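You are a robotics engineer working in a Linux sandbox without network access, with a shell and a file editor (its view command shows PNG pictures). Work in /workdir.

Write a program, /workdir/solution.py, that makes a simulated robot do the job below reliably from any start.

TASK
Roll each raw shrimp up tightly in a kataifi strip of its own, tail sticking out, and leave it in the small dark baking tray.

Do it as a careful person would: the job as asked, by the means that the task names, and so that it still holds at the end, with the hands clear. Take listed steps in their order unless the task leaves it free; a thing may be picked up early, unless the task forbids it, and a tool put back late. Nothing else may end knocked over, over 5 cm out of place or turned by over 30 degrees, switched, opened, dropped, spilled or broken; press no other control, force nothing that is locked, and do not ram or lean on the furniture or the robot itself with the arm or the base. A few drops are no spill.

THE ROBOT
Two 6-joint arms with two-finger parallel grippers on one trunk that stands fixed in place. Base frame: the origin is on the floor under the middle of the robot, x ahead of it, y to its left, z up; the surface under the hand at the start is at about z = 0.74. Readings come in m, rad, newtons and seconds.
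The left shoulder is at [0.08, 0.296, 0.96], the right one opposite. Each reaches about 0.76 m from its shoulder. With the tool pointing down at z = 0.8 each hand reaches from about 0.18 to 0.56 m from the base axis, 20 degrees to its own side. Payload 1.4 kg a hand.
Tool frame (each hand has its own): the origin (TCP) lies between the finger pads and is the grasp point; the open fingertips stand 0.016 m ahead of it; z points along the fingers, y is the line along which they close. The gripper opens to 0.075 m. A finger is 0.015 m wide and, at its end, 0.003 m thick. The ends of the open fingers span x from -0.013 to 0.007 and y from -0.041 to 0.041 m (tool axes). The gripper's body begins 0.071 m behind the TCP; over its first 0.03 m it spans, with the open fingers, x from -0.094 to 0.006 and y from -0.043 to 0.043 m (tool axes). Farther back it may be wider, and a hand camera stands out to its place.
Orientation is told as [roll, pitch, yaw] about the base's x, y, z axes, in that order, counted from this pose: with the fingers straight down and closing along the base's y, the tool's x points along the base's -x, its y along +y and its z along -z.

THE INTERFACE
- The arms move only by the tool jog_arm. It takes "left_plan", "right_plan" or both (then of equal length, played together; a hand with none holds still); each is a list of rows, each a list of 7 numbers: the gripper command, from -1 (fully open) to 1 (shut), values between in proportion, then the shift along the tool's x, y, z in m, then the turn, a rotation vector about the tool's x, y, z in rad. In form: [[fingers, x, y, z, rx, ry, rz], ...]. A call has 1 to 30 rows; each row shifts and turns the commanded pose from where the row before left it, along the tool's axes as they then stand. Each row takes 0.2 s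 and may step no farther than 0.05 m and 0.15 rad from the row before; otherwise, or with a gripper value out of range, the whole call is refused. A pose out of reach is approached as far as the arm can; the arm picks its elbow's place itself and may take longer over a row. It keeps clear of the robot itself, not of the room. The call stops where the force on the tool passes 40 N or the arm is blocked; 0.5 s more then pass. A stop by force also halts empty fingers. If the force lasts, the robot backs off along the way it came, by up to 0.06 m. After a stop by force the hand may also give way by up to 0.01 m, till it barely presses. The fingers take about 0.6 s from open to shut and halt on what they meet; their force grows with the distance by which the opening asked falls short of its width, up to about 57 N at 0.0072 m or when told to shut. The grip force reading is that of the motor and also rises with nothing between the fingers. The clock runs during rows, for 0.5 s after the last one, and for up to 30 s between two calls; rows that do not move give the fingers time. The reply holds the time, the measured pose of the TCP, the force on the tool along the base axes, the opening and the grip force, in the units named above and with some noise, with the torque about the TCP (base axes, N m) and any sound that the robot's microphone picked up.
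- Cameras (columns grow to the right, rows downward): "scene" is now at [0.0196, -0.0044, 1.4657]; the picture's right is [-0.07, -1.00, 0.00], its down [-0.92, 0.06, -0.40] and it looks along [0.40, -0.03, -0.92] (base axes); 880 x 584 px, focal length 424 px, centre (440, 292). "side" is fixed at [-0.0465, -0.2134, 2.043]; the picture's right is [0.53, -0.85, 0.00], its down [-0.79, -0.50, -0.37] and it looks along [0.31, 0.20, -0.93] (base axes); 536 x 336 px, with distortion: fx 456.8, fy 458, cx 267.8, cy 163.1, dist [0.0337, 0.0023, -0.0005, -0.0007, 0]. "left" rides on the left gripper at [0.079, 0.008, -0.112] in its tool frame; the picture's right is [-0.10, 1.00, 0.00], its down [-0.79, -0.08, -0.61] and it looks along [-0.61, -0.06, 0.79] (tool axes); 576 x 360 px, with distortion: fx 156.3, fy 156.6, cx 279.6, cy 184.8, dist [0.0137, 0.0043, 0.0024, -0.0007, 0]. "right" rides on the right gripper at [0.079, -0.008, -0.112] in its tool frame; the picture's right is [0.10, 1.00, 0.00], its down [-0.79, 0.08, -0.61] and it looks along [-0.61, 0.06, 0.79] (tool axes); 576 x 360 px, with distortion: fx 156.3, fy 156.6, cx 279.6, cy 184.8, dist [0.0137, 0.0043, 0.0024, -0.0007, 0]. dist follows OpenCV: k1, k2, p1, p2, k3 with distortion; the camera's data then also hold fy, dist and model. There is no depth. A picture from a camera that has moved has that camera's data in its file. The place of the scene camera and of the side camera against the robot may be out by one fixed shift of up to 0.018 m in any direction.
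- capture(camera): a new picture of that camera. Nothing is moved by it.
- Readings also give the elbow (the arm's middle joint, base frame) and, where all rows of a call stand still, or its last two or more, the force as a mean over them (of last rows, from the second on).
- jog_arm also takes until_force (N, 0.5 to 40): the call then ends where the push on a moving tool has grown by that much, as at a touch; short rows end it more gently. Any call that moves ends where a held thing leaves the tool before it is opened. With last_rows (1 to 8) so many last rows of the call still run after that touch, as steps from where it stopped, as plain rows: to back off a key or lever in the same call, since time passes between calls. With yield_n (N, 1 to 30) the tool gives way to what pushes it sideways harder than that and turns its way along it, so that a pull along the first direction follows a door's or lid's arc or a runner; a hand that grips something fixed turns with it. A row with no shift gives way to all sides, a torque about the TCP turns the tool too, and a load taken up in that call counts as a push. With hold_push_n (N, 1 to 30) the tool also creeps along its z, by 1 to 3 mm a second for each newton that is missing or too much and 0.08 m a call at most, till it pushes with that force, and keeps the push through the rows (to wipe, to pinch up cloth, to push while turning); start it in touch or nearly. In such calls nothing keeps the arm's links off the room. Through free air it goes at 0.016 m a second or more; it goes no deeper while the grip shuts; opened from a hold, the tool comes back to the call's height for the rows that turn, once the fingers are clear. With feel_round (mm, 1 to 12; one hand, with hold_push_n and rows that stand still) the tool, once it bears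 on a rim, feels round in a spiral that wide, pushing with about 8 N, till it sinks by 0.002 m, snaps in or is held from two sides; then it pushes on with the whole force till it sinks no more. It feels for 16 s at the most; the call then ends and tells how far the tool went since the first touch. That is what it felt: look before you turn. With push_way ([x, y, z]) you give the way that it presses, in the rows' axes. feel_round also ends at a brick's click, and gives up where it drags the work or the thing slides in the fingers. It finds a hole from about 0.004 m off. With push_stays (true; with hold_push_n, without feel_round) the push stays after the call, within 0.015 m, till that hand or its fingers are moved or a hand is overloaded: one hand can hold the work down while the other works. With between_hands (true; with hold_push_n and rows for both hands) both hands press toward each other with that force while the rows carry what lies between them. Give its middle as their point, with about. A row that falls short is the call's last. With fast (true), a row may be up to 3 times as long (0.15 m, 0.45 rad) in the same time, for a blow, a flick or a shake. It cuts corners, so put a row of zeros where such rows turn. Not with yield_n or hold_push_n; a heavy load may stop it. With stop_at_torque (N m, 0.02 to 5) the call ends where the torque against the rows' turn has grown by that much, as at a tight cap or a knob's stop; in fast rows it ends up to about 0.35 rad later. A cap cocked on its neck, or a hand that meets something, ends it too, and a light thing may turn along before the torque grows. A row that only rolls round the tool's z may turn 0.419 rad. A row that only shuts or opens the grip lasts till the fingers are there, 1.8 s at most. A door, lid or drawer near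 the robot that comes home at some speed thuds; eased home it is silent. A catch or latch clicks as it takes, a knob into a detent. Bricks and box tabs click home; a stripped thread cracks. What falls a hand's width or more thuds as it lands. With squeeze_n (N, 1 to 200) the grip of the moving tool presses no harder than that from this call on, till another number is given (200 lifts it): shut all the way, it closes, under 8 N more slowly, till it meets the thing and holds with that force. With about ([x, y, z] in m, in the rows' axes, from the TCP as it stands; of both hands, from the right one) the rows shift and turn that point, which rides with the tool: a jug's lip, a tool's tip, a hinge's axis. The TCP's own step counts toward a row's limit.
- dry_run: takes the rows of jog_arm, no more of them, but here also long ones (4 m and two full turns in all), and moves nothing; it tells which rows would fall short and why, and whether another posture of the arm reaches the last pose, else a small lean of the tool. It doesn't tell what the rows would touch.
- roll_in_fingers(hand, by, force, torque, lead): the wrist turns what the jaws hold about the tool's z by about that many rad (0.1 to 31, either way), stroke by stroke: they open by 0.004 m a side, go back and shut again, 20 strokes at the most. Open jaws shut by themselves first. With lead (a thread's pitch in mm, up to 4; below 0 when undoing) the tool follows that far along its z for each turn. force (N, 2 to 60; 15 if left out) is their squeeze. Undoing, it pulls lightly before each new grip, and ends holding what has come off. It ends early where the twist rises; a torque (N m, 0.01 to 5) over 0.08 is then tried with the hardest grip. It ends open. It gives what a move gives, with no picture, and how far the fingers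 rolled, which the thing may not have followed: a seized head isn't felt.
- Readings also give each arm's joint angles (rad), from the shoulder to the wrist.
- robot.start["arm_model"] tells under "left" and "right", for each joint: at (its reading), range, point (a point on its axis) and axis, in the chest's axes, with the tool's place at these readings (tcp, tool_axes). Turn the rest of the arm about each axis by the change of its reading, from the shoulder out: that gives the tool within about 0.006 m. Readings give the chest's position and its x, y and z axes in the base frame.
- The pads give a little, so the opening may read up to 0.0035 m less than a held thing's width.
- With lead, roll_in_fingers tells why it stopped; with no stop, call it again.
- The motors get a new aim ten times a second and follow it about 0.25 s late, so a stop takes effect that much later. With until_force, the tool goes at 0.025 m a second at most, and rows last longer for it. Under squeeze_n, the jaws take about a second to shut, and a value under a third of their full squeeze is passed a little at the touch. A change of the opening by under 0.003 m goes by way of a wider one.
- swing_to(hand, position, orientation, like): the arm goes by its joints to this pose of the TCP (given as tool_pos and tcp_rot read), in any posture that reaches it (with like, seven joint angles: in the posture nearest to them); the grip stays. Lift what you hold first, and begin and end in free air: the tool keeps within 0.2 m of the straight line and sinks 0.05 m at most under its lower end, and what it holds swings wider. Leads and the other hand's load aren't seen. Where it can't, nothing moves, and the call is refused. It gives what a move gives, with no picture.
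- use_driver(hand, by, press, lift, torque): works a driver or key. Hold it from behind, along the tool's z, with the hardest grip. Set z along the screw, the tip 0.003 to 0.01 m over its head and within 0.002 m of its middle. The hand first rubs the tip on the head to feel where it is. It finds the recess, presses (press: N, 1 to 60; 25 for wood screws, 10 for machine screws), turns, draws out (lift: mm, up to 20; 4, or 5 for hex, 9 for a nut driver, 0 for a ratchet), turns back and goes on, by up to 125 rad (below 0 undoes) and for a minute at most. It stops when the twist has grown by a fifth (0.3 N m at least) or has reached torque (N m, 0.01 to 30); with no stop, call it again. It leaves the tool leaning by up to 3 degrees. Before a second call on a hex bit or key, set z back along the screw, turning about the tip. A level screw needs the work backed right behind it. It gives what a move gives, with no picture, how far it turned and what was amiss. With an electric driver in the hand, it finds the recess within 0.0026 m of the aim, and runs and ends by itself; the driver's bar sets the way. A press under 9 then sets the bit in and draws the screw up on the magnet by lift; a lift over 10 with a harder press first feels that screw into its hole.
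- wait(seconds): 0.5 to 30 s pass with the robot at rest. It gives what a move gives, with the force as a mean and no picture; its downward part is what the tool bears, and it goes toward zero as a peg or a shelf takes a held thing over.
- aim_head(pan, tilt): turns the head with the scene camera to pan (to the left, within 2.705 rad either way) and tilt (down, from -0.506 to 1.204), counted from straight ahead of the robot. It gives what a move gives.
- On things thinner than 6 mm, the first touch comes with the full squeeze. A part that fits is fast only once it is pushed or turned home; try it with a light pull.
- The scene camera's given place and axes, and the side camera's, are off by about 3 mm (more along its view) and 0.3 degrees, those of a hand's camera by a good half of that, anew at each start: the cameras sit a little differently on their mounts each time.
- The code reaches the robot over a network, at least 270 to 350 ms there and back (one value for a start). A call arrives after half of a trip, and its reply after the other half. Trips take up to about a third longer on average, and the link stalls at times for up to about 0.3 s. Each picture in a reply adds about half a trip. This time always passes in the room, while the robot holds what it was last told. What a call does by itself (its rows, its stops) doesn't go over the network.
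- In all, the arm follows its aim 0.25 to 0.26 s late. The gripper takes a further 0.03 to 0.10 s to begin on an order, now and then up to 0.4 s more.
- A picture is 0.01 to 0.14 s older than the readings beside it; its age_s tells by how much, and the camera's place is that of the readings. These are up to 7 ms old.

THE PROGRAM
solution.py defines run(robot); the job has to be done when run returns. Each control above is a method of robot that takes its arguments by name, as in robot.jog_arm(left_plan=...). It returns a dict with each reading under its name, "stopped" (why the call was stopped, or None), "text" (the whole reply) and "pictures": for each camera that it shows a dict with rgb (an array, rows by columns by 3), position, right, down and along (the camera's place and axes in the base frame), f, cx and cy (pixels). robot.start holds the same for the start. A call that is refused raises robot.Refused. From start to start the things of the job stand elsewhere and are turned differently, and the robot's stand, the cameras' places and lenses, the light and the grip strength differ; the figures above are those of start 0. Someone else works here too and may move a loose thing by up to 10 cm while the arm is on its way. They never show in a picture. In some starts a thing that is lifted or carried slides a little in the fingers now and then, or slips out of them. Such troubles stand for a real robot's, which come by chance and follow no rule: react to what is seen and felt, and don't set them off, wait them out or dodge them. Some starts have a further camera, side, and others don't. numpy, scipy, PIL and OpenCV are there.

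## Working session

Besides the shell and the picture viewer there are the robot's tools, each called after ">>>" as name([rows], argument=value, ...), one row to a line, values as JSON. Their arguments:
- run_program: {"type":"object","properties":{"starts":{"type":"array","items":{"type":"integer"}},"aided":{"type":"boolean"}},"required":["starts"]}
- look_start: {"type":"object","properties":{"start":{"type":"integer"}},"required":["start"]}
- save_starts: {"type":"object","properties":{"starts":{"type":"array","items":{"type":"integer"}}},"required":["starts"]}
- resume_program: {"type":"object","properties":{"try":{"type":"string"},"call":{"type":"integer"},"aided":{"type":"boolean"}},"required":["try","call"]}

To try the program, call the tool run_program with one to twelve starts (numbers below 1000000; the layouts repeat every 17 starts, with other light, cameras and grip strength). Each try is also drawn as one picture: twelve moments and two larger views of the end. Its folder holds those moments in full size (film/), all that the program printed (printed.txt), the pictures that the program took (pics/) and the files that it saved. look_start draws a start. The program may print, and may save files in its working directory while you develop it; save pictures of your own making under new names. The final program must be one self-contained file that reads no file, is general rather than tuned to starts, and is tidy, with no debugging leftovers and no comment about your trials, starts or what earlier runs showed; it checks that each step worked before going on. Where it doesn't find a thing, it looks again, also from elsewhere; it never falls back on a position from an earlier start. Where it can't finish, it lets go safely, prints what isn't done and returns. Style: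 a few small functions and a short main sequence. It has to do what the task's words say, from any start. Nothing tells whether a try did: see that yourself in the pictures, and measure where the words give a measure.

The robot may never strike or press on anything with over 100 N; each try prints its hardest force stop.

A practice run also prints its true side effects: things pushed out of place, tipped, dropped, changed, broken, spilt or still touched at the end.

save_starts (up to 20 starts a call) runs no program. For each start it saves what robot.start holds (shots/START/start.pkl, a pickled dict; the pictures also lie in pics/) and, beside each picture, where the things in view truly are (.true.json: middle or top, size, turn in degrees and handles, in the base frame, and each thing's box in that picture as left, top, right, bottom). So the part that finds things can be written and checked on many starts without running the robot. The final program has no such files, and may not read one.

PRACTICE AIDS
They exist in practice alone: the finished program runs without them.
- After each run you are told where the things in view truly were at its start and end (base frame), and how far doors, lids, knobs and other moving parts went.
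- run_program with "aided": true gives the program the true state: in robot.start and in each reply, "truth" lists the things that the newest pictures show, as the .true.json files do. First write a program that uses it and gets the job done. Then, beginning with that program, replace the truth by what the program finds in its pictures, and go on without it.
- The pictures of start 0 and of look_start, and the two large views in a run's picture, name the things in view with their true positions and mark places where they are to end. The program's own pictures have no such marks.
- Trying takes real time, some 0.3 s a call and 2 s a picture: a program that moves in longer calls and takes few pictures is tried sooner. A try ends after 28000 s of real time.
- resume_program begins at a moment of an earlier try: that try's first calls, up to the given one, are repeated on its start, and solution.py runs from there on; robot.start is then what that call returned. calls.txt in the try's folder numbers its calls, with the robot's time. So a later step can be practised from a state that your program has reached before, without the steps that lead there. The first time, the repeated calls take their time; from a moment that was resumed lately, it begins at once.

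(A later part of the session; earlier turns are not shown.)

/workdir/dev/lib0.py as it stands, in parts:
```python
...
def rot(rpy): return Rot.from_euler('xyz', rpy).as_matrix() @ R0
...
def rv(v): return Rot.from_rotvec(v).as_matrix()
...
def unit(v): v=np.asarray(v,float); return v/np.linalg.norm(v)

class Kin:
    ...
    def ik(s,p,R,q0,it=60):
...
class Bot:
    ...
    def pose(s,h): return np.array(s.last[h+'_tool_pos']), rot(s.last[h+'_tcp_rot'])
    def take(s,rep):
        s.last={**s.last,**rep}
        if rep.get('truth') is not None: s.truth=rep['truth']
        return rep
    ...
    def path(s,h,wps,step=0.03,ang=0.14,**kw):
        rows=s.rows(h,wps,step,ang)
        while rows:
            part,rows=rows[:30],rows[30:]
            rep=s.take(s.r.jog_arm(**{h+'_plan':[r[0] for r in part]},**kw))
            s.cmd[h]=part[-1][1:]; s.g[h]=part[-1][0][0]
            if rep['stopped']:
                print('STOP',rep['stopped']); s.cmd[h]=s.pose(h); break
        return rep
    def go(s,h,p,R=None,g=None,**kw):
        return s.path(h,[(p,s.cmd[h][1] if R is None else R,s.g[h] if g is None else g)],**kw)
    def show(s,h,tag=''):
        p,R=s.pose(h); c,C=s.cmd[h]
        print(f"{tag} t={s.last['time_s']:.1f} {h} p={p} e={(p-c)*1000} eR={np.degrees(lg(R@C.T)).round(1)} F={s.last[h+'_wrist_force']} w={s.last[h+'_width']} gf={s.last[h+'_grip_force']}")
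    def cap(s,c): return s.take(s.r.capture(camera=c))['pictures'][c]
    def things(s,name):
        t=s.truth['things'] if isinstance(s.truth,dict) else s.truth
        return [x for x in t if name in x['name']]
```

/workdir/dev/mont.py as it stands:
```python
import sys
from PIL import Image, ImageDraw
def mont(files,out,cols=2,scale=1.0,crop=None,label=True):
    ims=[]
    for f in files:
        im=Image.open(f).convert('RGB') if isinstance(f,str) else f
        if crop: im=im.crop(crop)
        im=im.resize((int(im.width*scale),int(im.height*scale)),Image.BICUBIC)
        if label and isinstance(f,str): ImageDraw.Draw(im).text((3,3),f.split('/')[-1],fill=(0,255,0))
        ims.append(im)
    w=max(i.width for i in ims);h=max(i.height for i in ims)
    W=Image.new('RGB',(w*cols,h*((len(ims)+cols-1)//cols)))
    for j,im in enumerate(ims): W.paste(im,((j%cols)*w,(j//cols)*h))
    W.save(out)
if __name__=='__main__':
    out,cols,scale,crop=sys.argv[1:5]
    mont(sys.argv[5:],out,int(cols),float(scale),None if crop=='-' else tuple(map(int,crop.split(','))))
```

```bash
cd /workdir && grep -E "^(STOP|[a-z]* t=)" runs/003_start4/printed.txt; grep -A22 "^touch" runs/003_start4/printed.txt | head -24 | tail -8| cut -c1-300; P=runs/003_start4/pics; ls $P/*.png | tr '\n' ' '; python3 dev/mont.py v/a.png 4 1.5 130,40,430,300 $(ls $P/*left.png | tail -n +2)
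```

```text
 t=10.5 left p=[0.3919 0.2703 0.8376] e=[-5.201   1.0032  2.6   ] eR=[0.4 0.6 1.3] F=[-3.9, 0.3, 0.0] w=0.049 gf=0.1
 t=12.7 left p=[0.3949 0.2697 0.7878] e=[-2.201   0.4032  2.8   ] eR=[0.2 0.4 0.4] F=[0.1, 0.2, 1.1] w=0.049 gf=0.0
STOP stopped in row 9 (left hand): the force on the tool changed by as much as was asked; the commanded pose now lies on the row's line, as far along as the tool got
touch t=15.8 left p=[0.3963 0.2698 0.7599] e=[0. 0. 0.] eR=[0. 0. 0.] F=[-3.1, 0.3, -0.2] w=0.049 gf=0.2
 t=17.3 left p=[0.3971 0.2703 0.761 ] e=[ 0.8  0.5 -0.9] eR=[-0.2 -0.3 -0.2] F=[3.7, -0.5, -2.4] w=0.049 gf=0.1
grip t=20.4 left p=[0.3977 0.2694 0.7614] e=[ 1.4 -0.4 -0.5] eR=[-0.1 -0.4 -0.3] F=[0.7, -0.3, 0.3] w=0.0205 gf=7.5
lift t=23.0 left p=[0.3984 0.2697 0.8384] e=[ 2.1 -0.1 -3.5] eR=[-0.2 -0.8 -0.3] F=[0.7, -0.6, -2.6] w=0.0205 gf=8.1
 t=26.2 left p=[0.2638 0.0769 0.8315] e=[-1.167   1.4203  1.5   ] eR=[-0.3 -0.4 -1. ] F=[-0.5, 0.9, -0.6] w=0.0205 gf=8.0
STOP stopped in row 14 (left hand): the force on the tool changed by as much as was asked; the commanded pose now lies on the row's line, as far along as the tool got
touch t=30.9 left p=[0.271  0.0784 0.78  ] e=[0. 0. 0.] eR=[0. 0. 0.] F=[2.5, -0.4, 0.5] w=0.0205 gf=8.3
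open t=33.4 left p=[0.2691 0.0773 0.78  ] e=[-1.9 -1.1  0. ] eR=[-0.3  0.8  0. ] F=[-0.4, 2.4, 1.2] w=0.0445 gf=0.0
[{'name': 'straightened raw shrimp', 'centre': [0.513, 0.231, 0.75], 'size': [0.095, 0.023, 0.02], 'yaw': 90.0, 'tilt': 0, 'foot_top_z': [0.74, 0.76]}, {'name': 'straightened raw shrimp', 'centre': [0.388, 0.283, 0.832], 'size': [0.095, 0.023, 0.02], 'yaw': -63.0, 'tilt': 0, 'foot_top_z': [0.822, 0.
 t=26.2 left p=[0.2638 0.0769 0.8315] e=[-1.167   1.4203  1.5   ] eR=[-0.3 -0.4 -1. ] F=[-0.5, 0.9, -0.6] w=0.0205 gf=8.0
[{'name': 'straightened raw shrimp', 'centre': [0.513, 0.231, 0.75], 'size': [0.095, 0.023, 0.02], 'yaw': 90.0, 'tilt': 0, 'foot_top_z': [0.74, 0.76]}, {'name': 'straightened raw shrimp', 'centre': [0.264, 0.095, 0.826], 'size': [0.095, 0.023, 0.02], 'yaw': -91.0, 'tilt': 1, 'foot_top_z': [0.815, 0.
STOP stopped in row 14 (left hand): the force on the tool changed by as much as was asked; the commanded pose now lies on the row's line, as far along as the tool got
touch t=30.9 left p=[0.271  0.0784 0.78  ] e=[0. 0. 0.] eR=[0. 0. 0.] F=[2.5, -0.4, 0.5] w=0.0205 gf=8.3
[{'name': 'straightened raw shrimp', 'centre': [0.513, 0.231, 0.75], 'size': [0.095, 0.023, 0.02], 'yaw': 90.0, 'tilt': 0, 'foot_top_z': [0.74, 0.76]}, {'name': 'straightened raw shrimp', 'centre': [0.274, 0.097, 0.774], 'size': [0.095, 0.023, 0.02], 'yaw': -90.0, 'tilt': 3, 'foot_top_z': [0.764, 0.
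open t=33.4 left p=[0.2691 0.0773 0.78  ] e=[-1.9 -1.1  0. ] eR=[-0.3  0.8  0. ] F=[-0.4, 2.4, 1.2] w=0.0445 gf=0.0
[{'name': 'straightened raw shrimp', 'centre': [0.513, 0.231, 0.75], 'size': [0.095, 0.023, 0.02], 'yaw': 90.0, 'tilt': 0, 'foot_top_z': [0.74, 0.76]}, {'name': 'straightened raw shrimp', 'centre': [0.272, 0.097, 0.775], 'size': [0.095, 0.023, 0.02], 'yaw': -89.0, 'tilt': 1, 'foot_top_z': [0.764, 0.
runs/003_start4/pics/000_left.png runs/003_start4/pics/000_right.png runs/003_start4/pics/000_scene.png runs/003_start4/pics/000_side.png runs/003_start4/pics/005_scene.png runs/003_start4/pics/007_left.png runs/003_start4/pics/010_left.png runs/003_start4/pics/012_left.png runs/003_start4/pics/016_left.png runs/003_start4/pics/018_left.png runs/003_start4/pics/021_left.png runs/003_start4/pics/022_scene.png runs/003_start4/pics/024_left.png runs/003_start4/pics/025_scene.png runs/003_start4/pics/027_left.png runs/003_start4/pics/029_left.png runs/003_start4/pics/032_scene.png 
```

View /workdir/v/a.png

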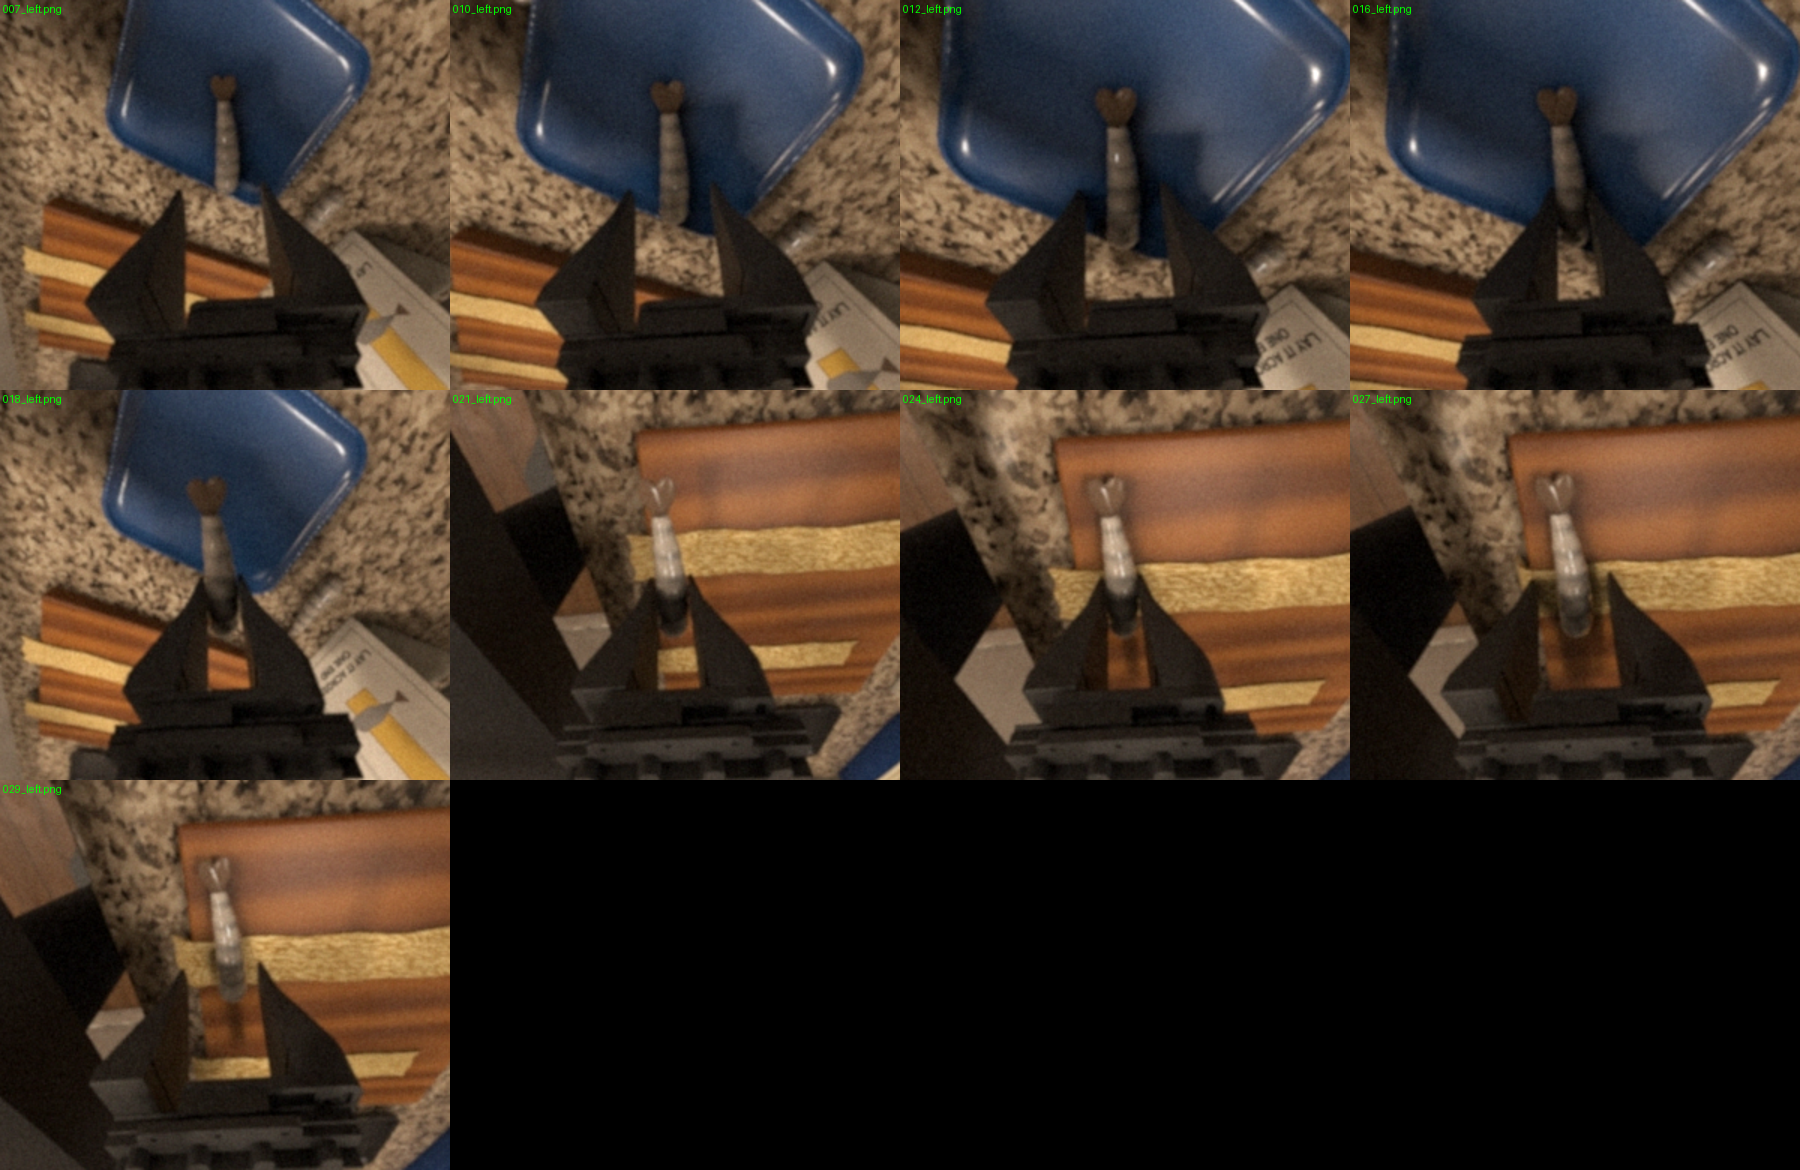

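```bash
cd /workdir/dev && cat > reach.py <<'EOF'
from lib0 import *
st=pickle.load(open('../shots/0/start.pkl','rb'))
K={h:Kin(st['arm_model'][h],np.array(st['chest position'])) for h in ('left','right')}
def rng(h,p,yaw,lean=0):
    k=K[h]; out=[]
    R=rv([lean,0,0])@rot([0,0,yaw]); q0,e=k.ik(np.array([0.35,0.296*(1 if h=='left' else -1)*0.5,0.8]),R,k.at)
    ok=[]
    for sg in (-1,1):
        q=q0
        for ph in range(0,91,10):
            q,e=k.ik(p,rv([0,np.radians(sg*ph),0])@R,q)
            if e<1e-3: ok.append(sg*ph)
    return (min(ok),max(ok)) if ok else None
for yaw,lean in ((-np.pi/2,0),(-np.pi/2,-0.4),(np.pi/2,0)):
  print('left yaw',yaw,'lean',lean)
  for x in (0.2,0.25,0.3,0.35,0.4,0.45,0.5):
    print(x,' '.join(f"{y:+.2f}:{str(rng('left',np.array([x,y,0.775]),yaw,lean)):11s}" for y in (0.3,0.2,0.1,0.0,-0.1,-0.2)))
# plate edge
s=pickle.load(open('../shots/0/start.pkl','rb'))['pictures']
def ray(c,u,v): return np.array(c['position']),unit(np.array(c['along'])+np.array(c['right'])*(u-c['cx'])/c['f']+np.array(c['down'])*(v-c['cy'])/c['f'])
for z in (0.86,0.88,0.9):
    o,d=ray(s['scene'],400,371); o2,d2=ray(s['scene'],660,443);print(z,o+d*(z-o[2])/d[2],o2+d2*(z-o2[2])/d2[2])
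EOF
python3 reach.py
```

```text
left yaw -1.5707963267948966 lean 0
0.2 +0.30:(-90, 70)   +0.20:(-90, 70)   +0.10:(-90, 60)   +0.00:(-80, 50)   -0.10:(-80, 30)   -0.20:None       
0.25 +0.30:(-20, 60)   +0.20:(-70, 60)   +0.10:(-80, 50)   +0.00:(-80, 40)   -0.10:(-90, 20)   -0.20:(-70, -50) 
0.3 +0.30:(-30, 50)   +0.20:(-60, 50)   +0.10:(-80, 40)   +0.00:(-80, 30)   -0.10:(-90, 10)   -0.20:None       
0.35 +0.30:(-50, 40)   +0.20:(-60, 40)   +0.10:(-70, 30)   +0.00:(-80, 20)   -0.10:(-90, 0)    -0.20:(-60, -60) 
0.4 +0.30:(-50, 30)   +0.20:(-60, 30)   +0.10:(-70, 20)   +0.00:(-80, 10)   -0.10:(-90, -10)  -0.20:None       
0.45 +0.30:(-60, 20)   +0.20:(-70, 20)   +0.10:(-70, 10)   +0.00:(-80, 0)    -0.10:None        -0.20:(-80, -80) 
0.5 +0.30:(-70, 10)   +0.20:(-70, 10)   +0.10:(-80, 0)    +0.00:None        -0.10:None        -0.20:None       
left yaw -1.5707963267948966 lean -0.4
0.2 +0.30:(-10, 70)   +0.20:(-10, 70)   +0.10:(-70, 70)   +0.00:(-80, 70)   -0.10:(-80, 60)   -0.20:(-90, 40)  
0.25 +0.30:(-20, 60)   +0.20:(-20, 60)   +0.10:(-60, 60)   +0.00:(-70, 60)   -0.10:(-80, 50)   -0.20:(-90, 20)  
0.3 +0.30:(-30, 50)   +0.20:(-30, 50)   +0.10:(-50, 50)   +0.00:(-70, 50)   -0.10:(-80, 40)   -0.20:(-90, 10)  
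0.35 +0.30:(-50, 40)   +0.20:(-50, 40)   +0.10:(-60, 40)   +0.00:(-70, 40)   -0.10:(-80, 30)   -0.20:(-90, 0)   
0.4 +0.30:(-50, 30)   +0.20:(-50, 30)   +0.10:(-60, 30)   +0.00:(-70, 30)   -0.10:(-80, 10)   -0.20:None       
0.45 +0.30:(-60, 20)   +0.20:(-60, 20)   +0.10:(-60, 20)   +0.00:(-70, 20)   -0.10:(-90, 0)    -0.20:(-90, -30) 
0.5 +0.30:(-60, 10)   +0.20:(-60, 20)   +0.10:(-70, 10)   +0.00:(-80, 0)    -0.10:(-90, -10)  -0.20:(-90, -40) 
left yaw 1.5707963267948966 lean 0
0.2 +0.30:(-90, 70)   +0.20:(-10, 70)   +0.10:(40, 60)    +0.00:(60, 60)    -0.10:None        -0.20:None       
0.25 +0.30:(-20, 60)   +0.20:(-20, 60)   +0.10:(30, 60)    +0.00:(50, 50)    -0.10:None        -0.20:(-90, -90) 
0.3 +0.30:(-30, 50)   +0.20:(-30, 50)   +0.10:(20, 50)    +0.00:None        -0.10:None        -0.20:(-90, -90) 
0.35 +0.30:(-50, 40)   +0.20:(-50, 40)   +0.10:(-60, 40)   +0.00:None        -0.10:(-80, -80)  -0.20:(-90, -90) 
0.4 +0.30:(-50, 30)   +0.20:(-50, 30)   +0.10:(-60, 30)   +0.00:(-70, -70)  -0.10:(-80, -80)  -0.20:(-90, -80) 
0.45 +0.30:(-60, 20)   +0.20:(-60, 20)   +0.10:(-70, 20)   +0.00:(-80, -60)  -0.10:(-90, -70)  -0.20:(-90, -80) 
0.5 +0.30:(-70, 10)   +0.20:(-70, 10)   +0.10:(-70, 10)   +0.00:(-80, -50)  -0.10:(-90, -70)  -0.20:(-90, -80) 
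0.86 [0.1608 0.0441 0.86  ] [ 0.0396 -0.3034  0.86  ]
0.88 [0.1562 0.0425 0.88  ] [ 0.039  -0.2935  0.88  ]
0.9 [0.1515 0.0409 0.9   ] [ 0.0383 -0.2836  0.9   ]
```

View /workdir/runs/003_start4/film.png

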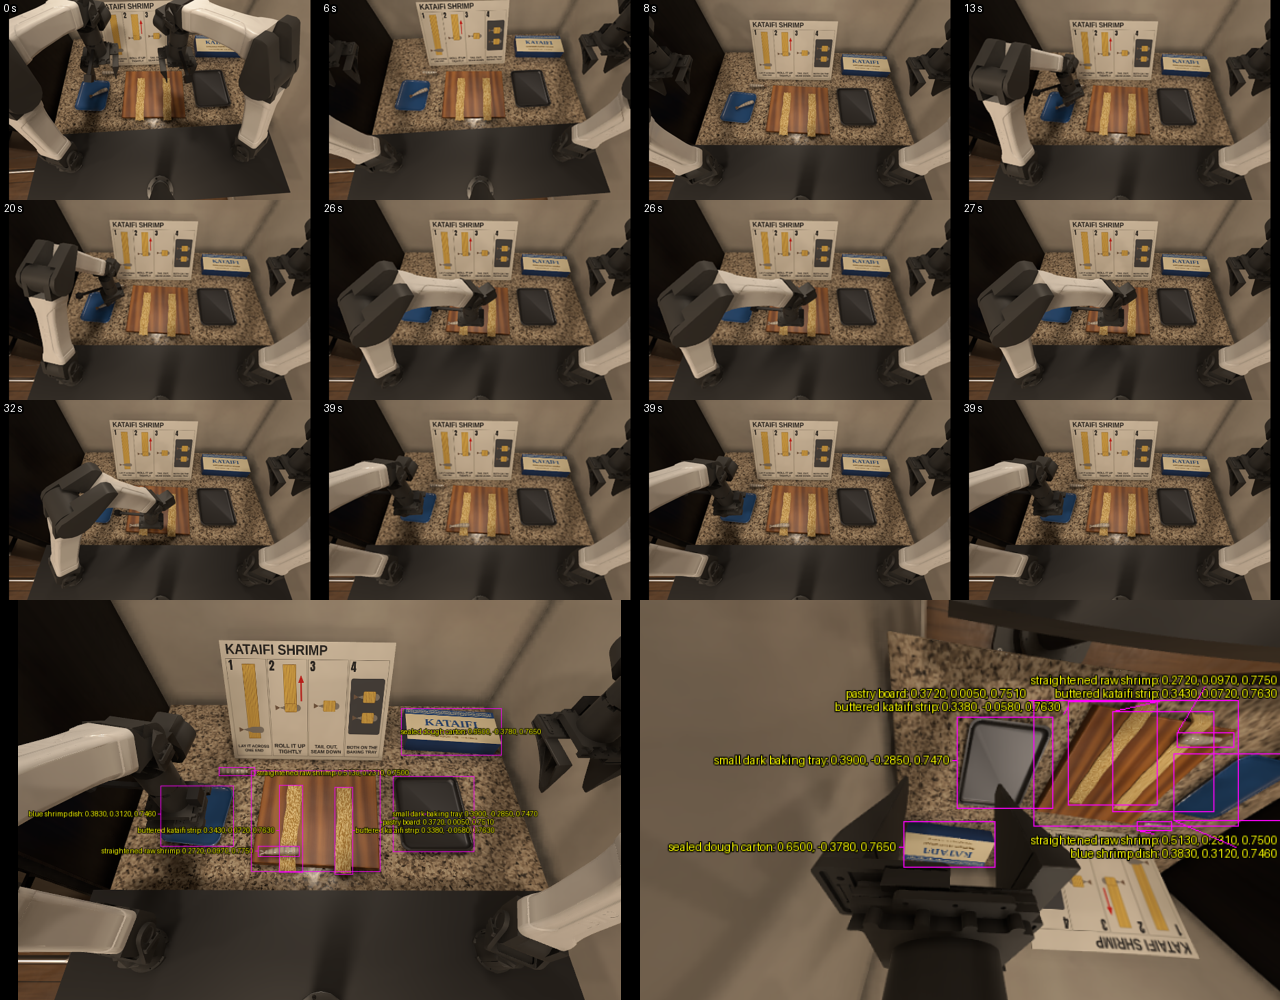

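```bash
cd /workdir/dev && cat >> lib0.py <<'EOF'
import builtins
_LOG=open('log.txt','w')
def print(*a,**k): builtins.print(*a,**k,file=_LOG); _LOG.flush()
Z=np.array([0,0,1.0]); D=np.radians
def tr(b,tag=''):
    o=[]
    for t in b.things('raw'): o.append(f"sh{t['centre']} y{t['yaw']:.0f} t{t['tilt']}")
    for t in b.things('strip'):
        if t['lies_open']<1 or t['top_z']>0.7635 or t['own_corners'][0][2]!=0.761: o.append(f"st{np.array(t['own_corners']).ravel().tolist()} top{t['top_z']} op{t['lies_open']}")
    print('   T',tag,' | '.join(o))
EOF
cat > e3.py <<'EOF'
def run(robot):
    b=Bot(robot); L='left'
    b.go('right',[0.30,-0.42,1.02],rot([0,0,0]))
    b.go('left',[0.35,0.1,0.9],rot([0,0,-np.pi/2]))
    b.take(robot.aim_head(pan=0.0,tilt=1.05)); b.cap('scene')
    def dry(wps):
        rows=b.rows(L,wps,1,3)
        r=robot.dry_run(left_plan=[x[0] for x in rows]); return r
    r=dry([([0.3,0.1,0.8],rv([0,D(-20),0])@rot([0,0,-np.pi/2]),-1)]); print(r.keys()); print(r['text'])
    for x in (0.19,0.21,0.24,0.27,0.30):
      for g in (-1,0.3):
        wps=[([x+0.03,0.05,0.80],rot([0,0,-np.pi/2]),g)]+[([x,0.05,0.775],rv([0,D(-ph),0])@rot([0,0,-np.pi/2]),g) for ph in range(0,65,5)]
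        print(x,g,dry(wps)['text'][:330].replace('\n',' '))
    b.go(L,[0.30,0.1,0.86],rv([0,D(25),0])@rot([0,0,0])); b.cap(L)
    b.go(L,[0.30,0.1,0.96],rv([0,D(40),0])@rot([0,0,0])); b.cap(L)
    b.go(L,[0.30,0.1,0.80],rv([0,D(30),0])@rot([0,0,0])); b.cap(L)
EOF
cat lib0.py e3.py > ../solution.py
```

```text
(no output)
```

>>> run_program(starts=[1], aided=true)

```text
start 1: the program ran to its end; ended at 20 s after 21 calls; force stops 0; side effects: kw shrimp is still touched; kw strip is still touched; picture: runs/004_start1/film.png
truly, at the start (base frame, m): small dark baking tray top [0.49, -0.285, 0.744], turned -90.0 degrees; buttered kataifi strip middle [0.483, 0.05, 0.763], its own corners [[0.368, 0.068, 0.761], [0.368, 0.028, 0.761], [0.599, 0.034, 0.763], [0.598, 0.07, 0.763]], 100% lying open; buttered kataifi strip middle [0.484, -0.08, 0.763], its own corners [[0.368, -0.062, 0.761], [0.371, -0.099, 0.761], [0.598, -0.097, 0.763], [0.6, -0.058, 0.763]], 100% lying open; straightened raw shrimp middle [0.324, 0.179, 0.75], turned -88.0 degrees; straightened raw shrimp middle [0.537, 0.289, 0.755], turned -134.0 degrees; pastry board middle [0.515, -0.015, 0.751], turned -89.0 degrees; small dark baking tray middle [0.49, -0.285, 0.747], turned -90.0 degrees; blue shrimp dish middle [0.536, 0.257, 0.746], turned -112.0 degrees
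truly, at the end (base frame, m): small dark baking tray top [0.49, -0.285, 0.744], turned -90.0 degrees; buttered kataifi strip middle [0.483, 0.05, 0.763], its own corners [[0.368, 0.068, 0.758], [0.368, 0.028, 0.76], [0.599, 0.034, 0.763], [0.598, 0.07, 0.763]], 100% lying open; buttered kataifi strip middle [0.484, -0.08, 0.763], its own corners [[0.368, -0.062, 0.761], [0.371, -0.099, 0.761], [0.598, -0.097, 0.763], [0.6, -0.058, 0.763]], 100% lying open; straightened raw shrimp middle [0.317, 0.18, 0.75], turned -85.0 degrees; straightened raw shrimp middle [0.537, 0.289, 0.755], turned -134.0 degrees; pastry board middle [0.515, -0.015, 0.751], turned -89.0 degrees; blue shrimp dish middle [0.536, 0.257, 0.746], turned -112.0 degrees; small dark baking tray middle [0.49, -0.285, 0.747], turned -90.0 degrees
```

```bash
cd /workdir && R=$(ls -d runs/* | tail -1); ls $R; cat $R/log.txt; python3 dev/mont.py v/a.png 3 1 - $(ls $R/pics/*left.png | tail -n 3)
```

```text
calls.txt
film
film.png
log.txt
pics
printed.txt
solution.py
dict_keys(['stopped', 'text', 'every row is in reach', 'truth', 'pictures'])
every row is in reach
0.19 -1 left hand would fall short: row 1, 2, 3, 4, 5, 6, 7, 8, 9, 10, 11, 12, 13, 14 (row 1: the arm would meet the robot's body; short by 0.008 m and 0.0 rad; no clear posture reaches the last pose from here)
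0.19 0.3 left hand would fall short: row 1, 2, 3, 4, 5, 6, 7, 8, 9, 10, 11, 12, 13, 14 (row 1: the arm would meet the robot's body; short by 0.008 m and 0.0 rad; no clear posture reaches the last pose from here)
0.21 -1 left hand would fall short: row 2, 3, 4, 5, 6, 7, 8, 9, 10, 11, 12, 13, 14 (row 2: the arm would meet the robot's body; short by 0.024 m and 0.0 rad; no clear posture reaches the last pose from here)
0.21 0.3 left hand would fall short: row 2, 3, 4, 5, 6, 7, 8, 9, 10, 11, 12, 13, 14 (row 2: the arm would meet the robot's body; short by 0.024 m and 0.0 rad; no clear posture reaches the last pose from here)
0.24 -1 left hand would fall short: row 6, 7, 8, 9, 10, 11, 12, 13, 14 (row 6: the arm would meet the robot's body; short by 0.001 m and 0.14 rad; no clear posture reaches the last pose from here)
0.24 0.3 left hand would fall short: row 6, 7, 8, 9, 10, 11, 12, 13, 14 (row 6: the arm would meet the robot's body; short by 0.001 m and 0.14 rad; no clear posture reaches the last pose from here)
0.27 -1 left hand would fall short: row 11, 12, 13, 14 (row 11: the arm would meet the robot's body; short by 0.0 m and 0.087 rad; no clear posture reaches the last pose from here; it does with the tool turned by [0.0, 0.524, 0.0] rad about the base axes)
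0.27 0.3 left hand would fall short: row 11, 12, 13, 14 (row 11: the arm would meet the robot's body; short by 0.0 m and 0.087 rad; no clear posture reaches the last pose from here; it does with the tool turned by [0.0, 0.524, 0.0] rad about the base axes)
0.3 -1 left hand would fall short: row 13, 14 (row 13: the arm would meet the robot's body; short by 0.001 m and 0.122 rad; no clear posture reaches the last pose from here; it does with the tool turned by [0.0, 0.262, 0.0] rad about the base axes)
0.3 0.3 left hand would fall short: row 13, 14 (row 13: the arm would meet the robot's body; short by 0.001 m and 0.122 rad; no clear posture reaches the last pose from here; it does with the tool turned by [0.0, 0.262, 0.0] rad about the base axes)
```

View /workdir/v/a.png

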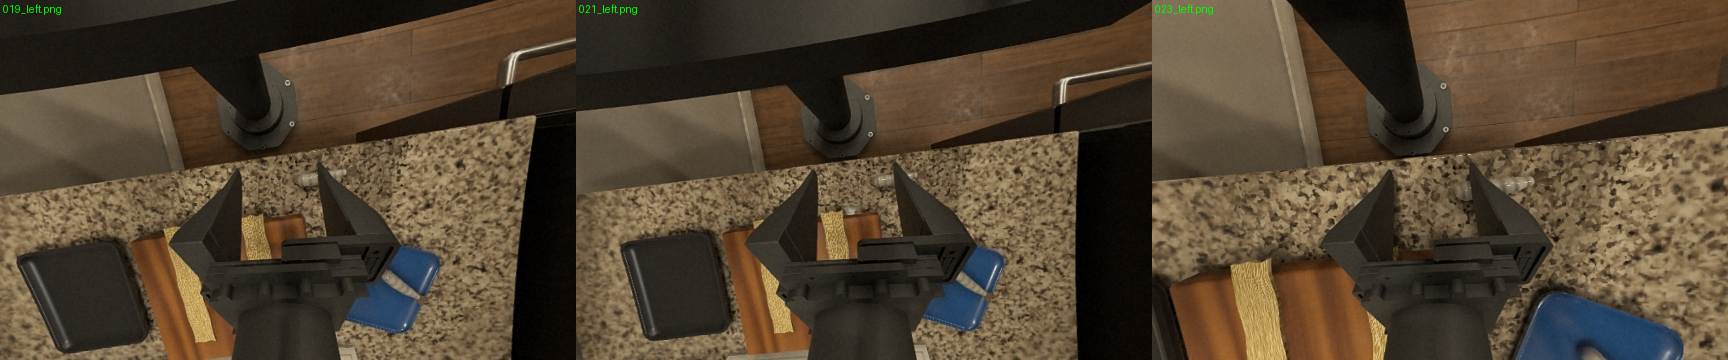

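```bash
cd /workdir && R=$(ls -d runs/* | tail -1); for f in $(ls $R/pics/*left.json | tail -n 3); do cut -c1-160 $f; echo; done; tail -7 $R/calls.txt
```

```text
{"position": [0.2741, 0.1078, 0.996], "right": [0.1031, 0.994, -0.0355], "down": [0.9712, -0.0929, 0.2194], "along": [0.2148, -0.0571, -0.975], "f": 156.3, "cx"

{"position": [0.2861, 0.1068, 1.031], "right": [0.0801, 0.9957, -0.0457], "down": [0.9855, -0.0722, 0.1534], "along": [0.1495, -0.0573, -0.9871], "f": 156.3, "c

{"position": [0.2827, 0.106, 0.8998], "right": [0.0509, 0.9984, -0.023], "down": [0.9842, -0.0463, 0.1709], "along": [0.1696, -0.0314, -0.985], "f": 156.3, "cx"

15 11.6 s dry_run
16 14.8 s jog_arm
17 15.2 s capture
18 16.6 s jog_arm
19 16.9 s capture
20 19.2 s jog_arm
21 19.5 s capture
```

```bash
cd /workdir/dev && python3 - <<'EOF'
s=open('lib0.py').read()
s=s.replace("""            if rep['stopped']:
                print('STOP',rep['stopped']); s.cmd[h]=s.pose(h); break
""","""            extra=[l for l in rep['text'].split('\\n') if not l.startswith(('time_s','left_','right_','chest','head','left joints','right joints'))]
            if extra: print('  X',' / '.join(extra)[:260].replace('the force on the tool changed by as much as was asked; the commanded pose now lies on the row\\'s line, as far along as the tool got','touch'))
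            if rep['stopped'] or 'short' in rep['text']:
                s.cmd[h]=s.pose(h); break
""")
s=s.replace("e={(p-c)*1000}","e={((p-c)*1000).round(1)}")
open('lib0.py','w').write(s)
EOF
cat > common.py <<'EOF'
def park(b):
    b.go('right',[0.30,-0.42,1.02],rot([0,0,0]),step=0.05)
    b.go('left',[0.30,0.42,1.02],rot([0,0,0]),step=0.05)
    b.take(b.r.aim_head(pan=0.0,tilt=1.05)); b.cap('scene')
def frame(st):
    k=np.array(st['own_corners']); near=k[:2].mean(0); far=k[2:].mean(0); u=unit((far-near)*[1,1,0]); near[2]=0.762
    return near,u,np.cross(Z,u)
def ori(u,ph=0,lean=0):
    return rv(np.cross(Z,u)*D(ph))@rv(-u*D(lean))@rot([0,0,np.arctan2(u[1],u[0])-np.pi/2])
def fetch(b,s,L='left'):
    c=np.array(s['centre']); yaw=np.radians(s['yaw']); d=np.array([np.cos(yaw),np.sin(yaw),0])
    gp=c+0.018*d
    b.go(L,gp+[0,0,0.07],rot([0,0,yaw]),g=-0.2,step=0.05)
    b.go(L,gp+[0,0,0.02],step=0.02)
    b.go(L,gp+[0,0,-0.01],step=0.005,until_force=4); b.show(L,'touch')
    b.go(L,b.pose(L)[0]+[0,0,0.002])
    b.go(L,b.cmd[L][0],g=1,squeeze_n=5); b.show(L,'grip')
    b.go(L,b.cmd[L][0]+[0,0,0.08],step=0.02)
EOF
cat > e4.py <<'EOF'
def run(robot):
    b=Bot(robot); L='left'; park(b)
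    s=min(b.things('raw'),key=lambda s:s['centre'][0]); st=max(b.things('strip'),key=lambda s:s['centre'][1])
    near,u,v=frame(st)
    fetch(b,s)
    tp=near+0.05*u+0.016*Z
    b.go(L,tp+0.03*Z,ori(u)); b.cap('scene'); tr(b)
    b.go(L,tp-0.015*Z,step=0.005,until_force=5); b.show(L,'touch'); b.cap(L); tr(b,'down')
    b.go(L,b.cmd[L][0]-0.002*Z); b.show(L,'press')
    b.take(robot.wait(seconds=2))
    b.go(L,b.cmd[L][0]+0.02*Z,step=0.004); b.show(L,'lift'); b.cap(L); tr(b,'lift')
    b.go(L,tp-0.015*Z,step=0.005,until_force=4); b.show(L,'touch'); zt=b.pose(L)[0][2]
    b.go(L,b.cmd[L][0]+0.002*Z,g=0.2); b.go(L,b.cmd[L][0]+0.03*Z); b.cap(L); tr(b,'placed')
    # pinch up
    b.go(L,tp+0.02*Z-0.009*u,g=-0.6)
    b.go(L,tp-0.015*Z-0.009*u,step=0.005,until_force=3); b.show(L,'touch'); b.cap(L); tr(b)
    p=b.cmd[L][0]
    for w in (0.05,0.04,0.032):
        b.go(L,p+u*(0.06-w)/2*0.7,g=1-2*w/0.075); b.show(L,'close'); b.cap(L); tr(b)
    b.go(L,b.cmd[L][0],g=1,squeeze_n=5); b.show(L,'grip'); b.cap(L); tr(b)
    p=b.cmd[L][0]; c=p-0.004*Z
    for ph in (20,40):
        R=ori(u,ph); b.go(L,c+0.006*Z+u*D(ph)*0.011-0.004*R[:,2],R); b.show(L,'turn'); b.cap(L); tr(b)
    b.go(L,b.cmd[L][0],g=0.1); b.show(L,'open'); b.cap(L); tr(b)
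    b.go(L,b.cmd[L][0]-0.03*R[:,2]); b.cap(L); tr(b)
    b.go(L,c+0.03*Z-0.0*v,ori(u,0,35),g=-1); b.cap(L); tr(b)
EOF
cat lib0.py common.py e4.py > ../solution.py
```

```text
(no output)
```

>>> run_program(starts=[4], aided=true)

```text
start 4: the program ran to its end; ended at 59 s after 43 calls; force stops 0; side effects: none; picture: runs/005_start4/film.png
truly, at the start (base frame, m): small dark baking tray top [0.39, -0.285, 0.744], turned -90.0 degrees; buttered kataifi strip middle [0.345, 0.072, 0.763], its own corners [[0.231, 0.097, 0.761], [0.229, 0.057, 0.761], [0.459, 0.049, 0.763], [0.461, 0.085, 0.763]], 100% lying open; buttered kataifi strip middle [0.338, -0.058, 0.763], its own corners [[0.224, -0.033, 0.761], [0.224, -0.071, 0.761], [0.451, -0.082, 0.763], [0.455, -0.043, 0.763]], 100% lying open; straightened raw shrimp middle [0.513, 0.231, 0.75], turned 90.0 degrees; straightened raw shrimp middle [0.391, 0.283, 0.755], turned -66.0 degrees; pastry board middle [0.372, 0.005, 0.751], turned -93.0 degrees; blue shrimp dish middle [0.383, 0.312, 0.746], turned -96.0 degrees; small dark baking tray middle [0.39, -0.285, 0.747], turned -90.0 degrees; recipe leaflet middle [0.655, 0.033, 0.873], turned -91.0 degrees
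truly, at the end (base frame, m): small dark baking tray top [0.39, -0.285, 0.744], turned -90.0 degrees; buttered kataifi strip middle [0.344, 0.072, 0.763], its own corners [[0.23, 0.096, 0.757], [0.229, 0.056, 0.755], [0.458, 0.049, 0.763], [0.46, 0.085, 0.763]], 100% lying open; buttered kataifi strip middle [0.338, -0.058, 0.763], its own corners [[0.224, -0.033, 0.761], [0.224, -0.071, 0.761], [0.451, -0.082, 0.763], [0.455, -0.043, 0.763]], 100% lying open; straightened raw shrimp middle [0.513, 0.231, 0.75], turned 90.0 degrees; straightened raw shrimp middle [0.284, 0.094, 0.775], turned -93.0 degrees; pastry board middle [0.372, 0.005, 0.751], turned -93.0 degrees; blue shrimp dish middle [0.383, 0.312, 0.746], turned -96.0 degrees; small dark baking tray middle [0.39, -0.285, 0.747], turned -90.0 degrees; recipe leaflet middle [0.655, 0.033, 0.873], turned -91.0 degrees; sealed dough carton middle [0.65, -0.378, 0.765], turned -94.0 degrees
```

```bash
cd /workdir; R=$(ls -d runs/* | tail -1); cat $R/log.txt | sed 's/sh\[0.513[^|]*| //'; python3 dev/mont.py v/a.png 5 2 190,70,370,240 $(ls $R/pics/*left.png | tail -n +2)
```

```text
  X stopped in row 6 (left hand): touch
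touch t=12.3 left p=[0.3975 0.2683 0.76  ] e=[0. 0. 0.] eR=[0. 0. 0.] F=[-2.4, 0.6, 0.4] w=0.0448 gf=0.1
grip t=15.9 left p=[0.3984 0.2679 0.7611] e=[ 0.9 -0.4 -0.9] eR=[ 0.   0.  -0.1] F=[1.1, 0.3, 0.4] w=0.0217 gf=2.8
   T  sh[0.28, 0.095, 0.804] y-90 t3
  X stopped in row 9 (left hand): touch
touch t=23.9 left p=[0.2873 0.0745 0.7799] e=[0. 0. 0.] eR=[0. 0. 0.] F=[3.9, -3.4, 1.4] w=0.0209 gf=5.5
   T down sh[0.289, 0.094, 0.774] y-89 t4
press t=25.5 left p=[0.2856 0.0732 0.7793] e=[-1.7 -1.3  1.4] eR=[-0.1  0.6 -0.1] F=[-0.5, 1.9, 4.5] w=0.0209 gf=6.0
lift t=30.4 left p=[0.2812 0.0747 0.7947] e=[-6.1  0.2 -3.2] eR=[0.1 2.2 0.2] F=[0.5, -0.3, -2.7] w=0.0209 gf=5.2
   T lift sh[0.281, 0.096, 0.789] y-89 t1 | st[0.229, 0.096, 0.76, 0.228, 0.056, 0.76, 0.459, 0.049, 0.763, 0.46, 0.085, 0.763] top0.764 op1.0
  X stopped in row 7 (left hand): touch
touch t=33.2 left p=[0.2801 0.0774 0.7795] e=[0. 0. 0.] eR=[0. 0. 0.] F=[0.5, 1.2, 1.5] w=0.0209 gf=5.9
   T placed sh[0.283, 0.098, 0.775] y-89 t1 | st[0.228, 0.096, 0.759, 0.227, 0.056, 0.759, 0.459, 0.049, 0.763, 0.46, 0.085, 0.763] top0.765 op1.0
  X stopped in row 8 (left hand): touch
touch t=40.5 left p=[0.2676 0.0753 0.7778] e=[0. 0. 0.] eR=[0. 0. 0.] F=[-1.8, 0.5, 1.4] w=0.06 gf=0.1
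   T  sh[0.283, 0.098, 0.775] y-89 t1 | st[0.229, 0.097, 0.757, 0.228, 0.056, 0.755, 0.459, 0.049, 0.763, 0.46, 0.085, 0.763] top0.764 op1.0
close t=42.1 left p=[0.2693 0.0742 0.7783] e=[-1.8 -0.9  0.5] eR=[-0.4  0.3  0.4] F=[-2.7, 3.2, 1.4] w=0.0505 gf=0.0
   T  sh[0.282, 0.098, 0.774] y-90 t1 | st[0.23, 0.096, 0.755, 0.228, 0.056, 0.756, 0.459, 0.049, 0.763, 0.46, 0.085, 0.763] top0.764 op1.0
close t=43.7 left p=[0.2707 0.0736 0.7788] e=[-3.9 -1.4  1. ] eR=[-0.5  1.1  0.8] F=[-2.8, 2.8, 3.0] w=0.0418 gf=0.3
   T  sh[0.279, 0.099, 0.774] y-90 t5 | st[0.229, 0.095, 0.761, 0.23, 0.056, 0.758, 0.459, 0.049, 0.763, 0.46, 0.085, 0.763] top0.765 op1.0
close t=45.3 left p=[0.2739 0.0738 0.7789] e=[-3.5 -1.1  1.1] eR=[-0.6  0.9  0.7] F=[-3.6, 2.4, 4.0] w=0.0312 gf=1.1
   T  sh[0.278, 0.099, 0.774] y-90 t3 | st[0.229, 0.096, 0.759, 0.229, 0.056, 0.757, 0.459, 0.049, 0.763, 0.46, 0.085, 0.763] top0.765 op1.0
grip t=47.5 left p=[0.2745 0.0736 0.7787] e=[-2.9 -1.3  0.9] eR=[-0.6  0.9  0.6] F=[-1.8, 0.6, 3.2] w=0.0213 gf=3.4
   T  sh[0.273, 0.099, 0.775] y-87 t5 | st[0.23, 0.096, 0.757, 0.23, 0.056, 0.756, 0.459, 0.049, 0.763, 0.461, 0.085, 0.763] top0.765 op1.0
turn t=50.1 left p=[0.2836 0.0708 0.7835] e=[ 1.  -3.8 -0.1] eR=[-1.  -0.1  0.5] F=[0.9, -1.1, -0.7] w=0.0209 gf=7.1
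   T  sh[0.282, 0.097, 0.78] y-85 t14 | st[0.23, 0.096, 0.757, 0.23, 0.056, 0.756, 0.459, 0.049, 0.763, 0.461, 0.085, 0.763] top0.765 op1.0
turn t=52.1 left p=[0.2919 0.0678 0.7819] e=[ 4.3 -6.6 -1. ] eR=[-1.4 -1.3  0.8] F=[0.3, 1.4, 4.6] w=0.0205 gf=7.3
   T  sh[0.288, 0.095, 0.781] y-86 t33 | st[0.23, 0.096, 0.757, 0.229, 0.056, 0.756, 0.459, 0.049, 0.763, 0.46, 0.085, 0.763] top0.765 op1.0
open t=53.9 left p=[0.2861 0.0692 0.7861] e=[-1.5 -5.2  3.2] eR=[-1.3  0.7  1.1] F=[3.3, -2.9, 4.0] w=0.0338 gf=0.1
   T  sh[0.284, 0.094, 0.775] y-93 t1 | st[0.23, 0.096, 0.757, 0.229, 0.056, 0.756, 0.459, 0.049, 0.763, 0.46, 0.085, 0.763] top0.764 op1.0
  X left hand out of reach, approached as far as the arm can: row 1 (row 1: joint 4 at its end (1 is at the shoulder); short by 0.006 m and 0.0 rad)
   T  sh[0.284, 0.094, 0.775] y-93 t1 | st[0.23, 0.096, 0.757, 0.229, 0.056, 0.755, 0.458, 0.049, 0.763, 0.46, 0.085, 0.763] top0.764 op1.0
   T  sh[0.284, 0.094, 0.775] y-93 t1 | st[0.23, 0.096, 0.757, 0.229, 0.056, 0.755, 0.458, 0.049, 0.763, 0.46, 0.085, 0.763] top0.764 op1.0
```

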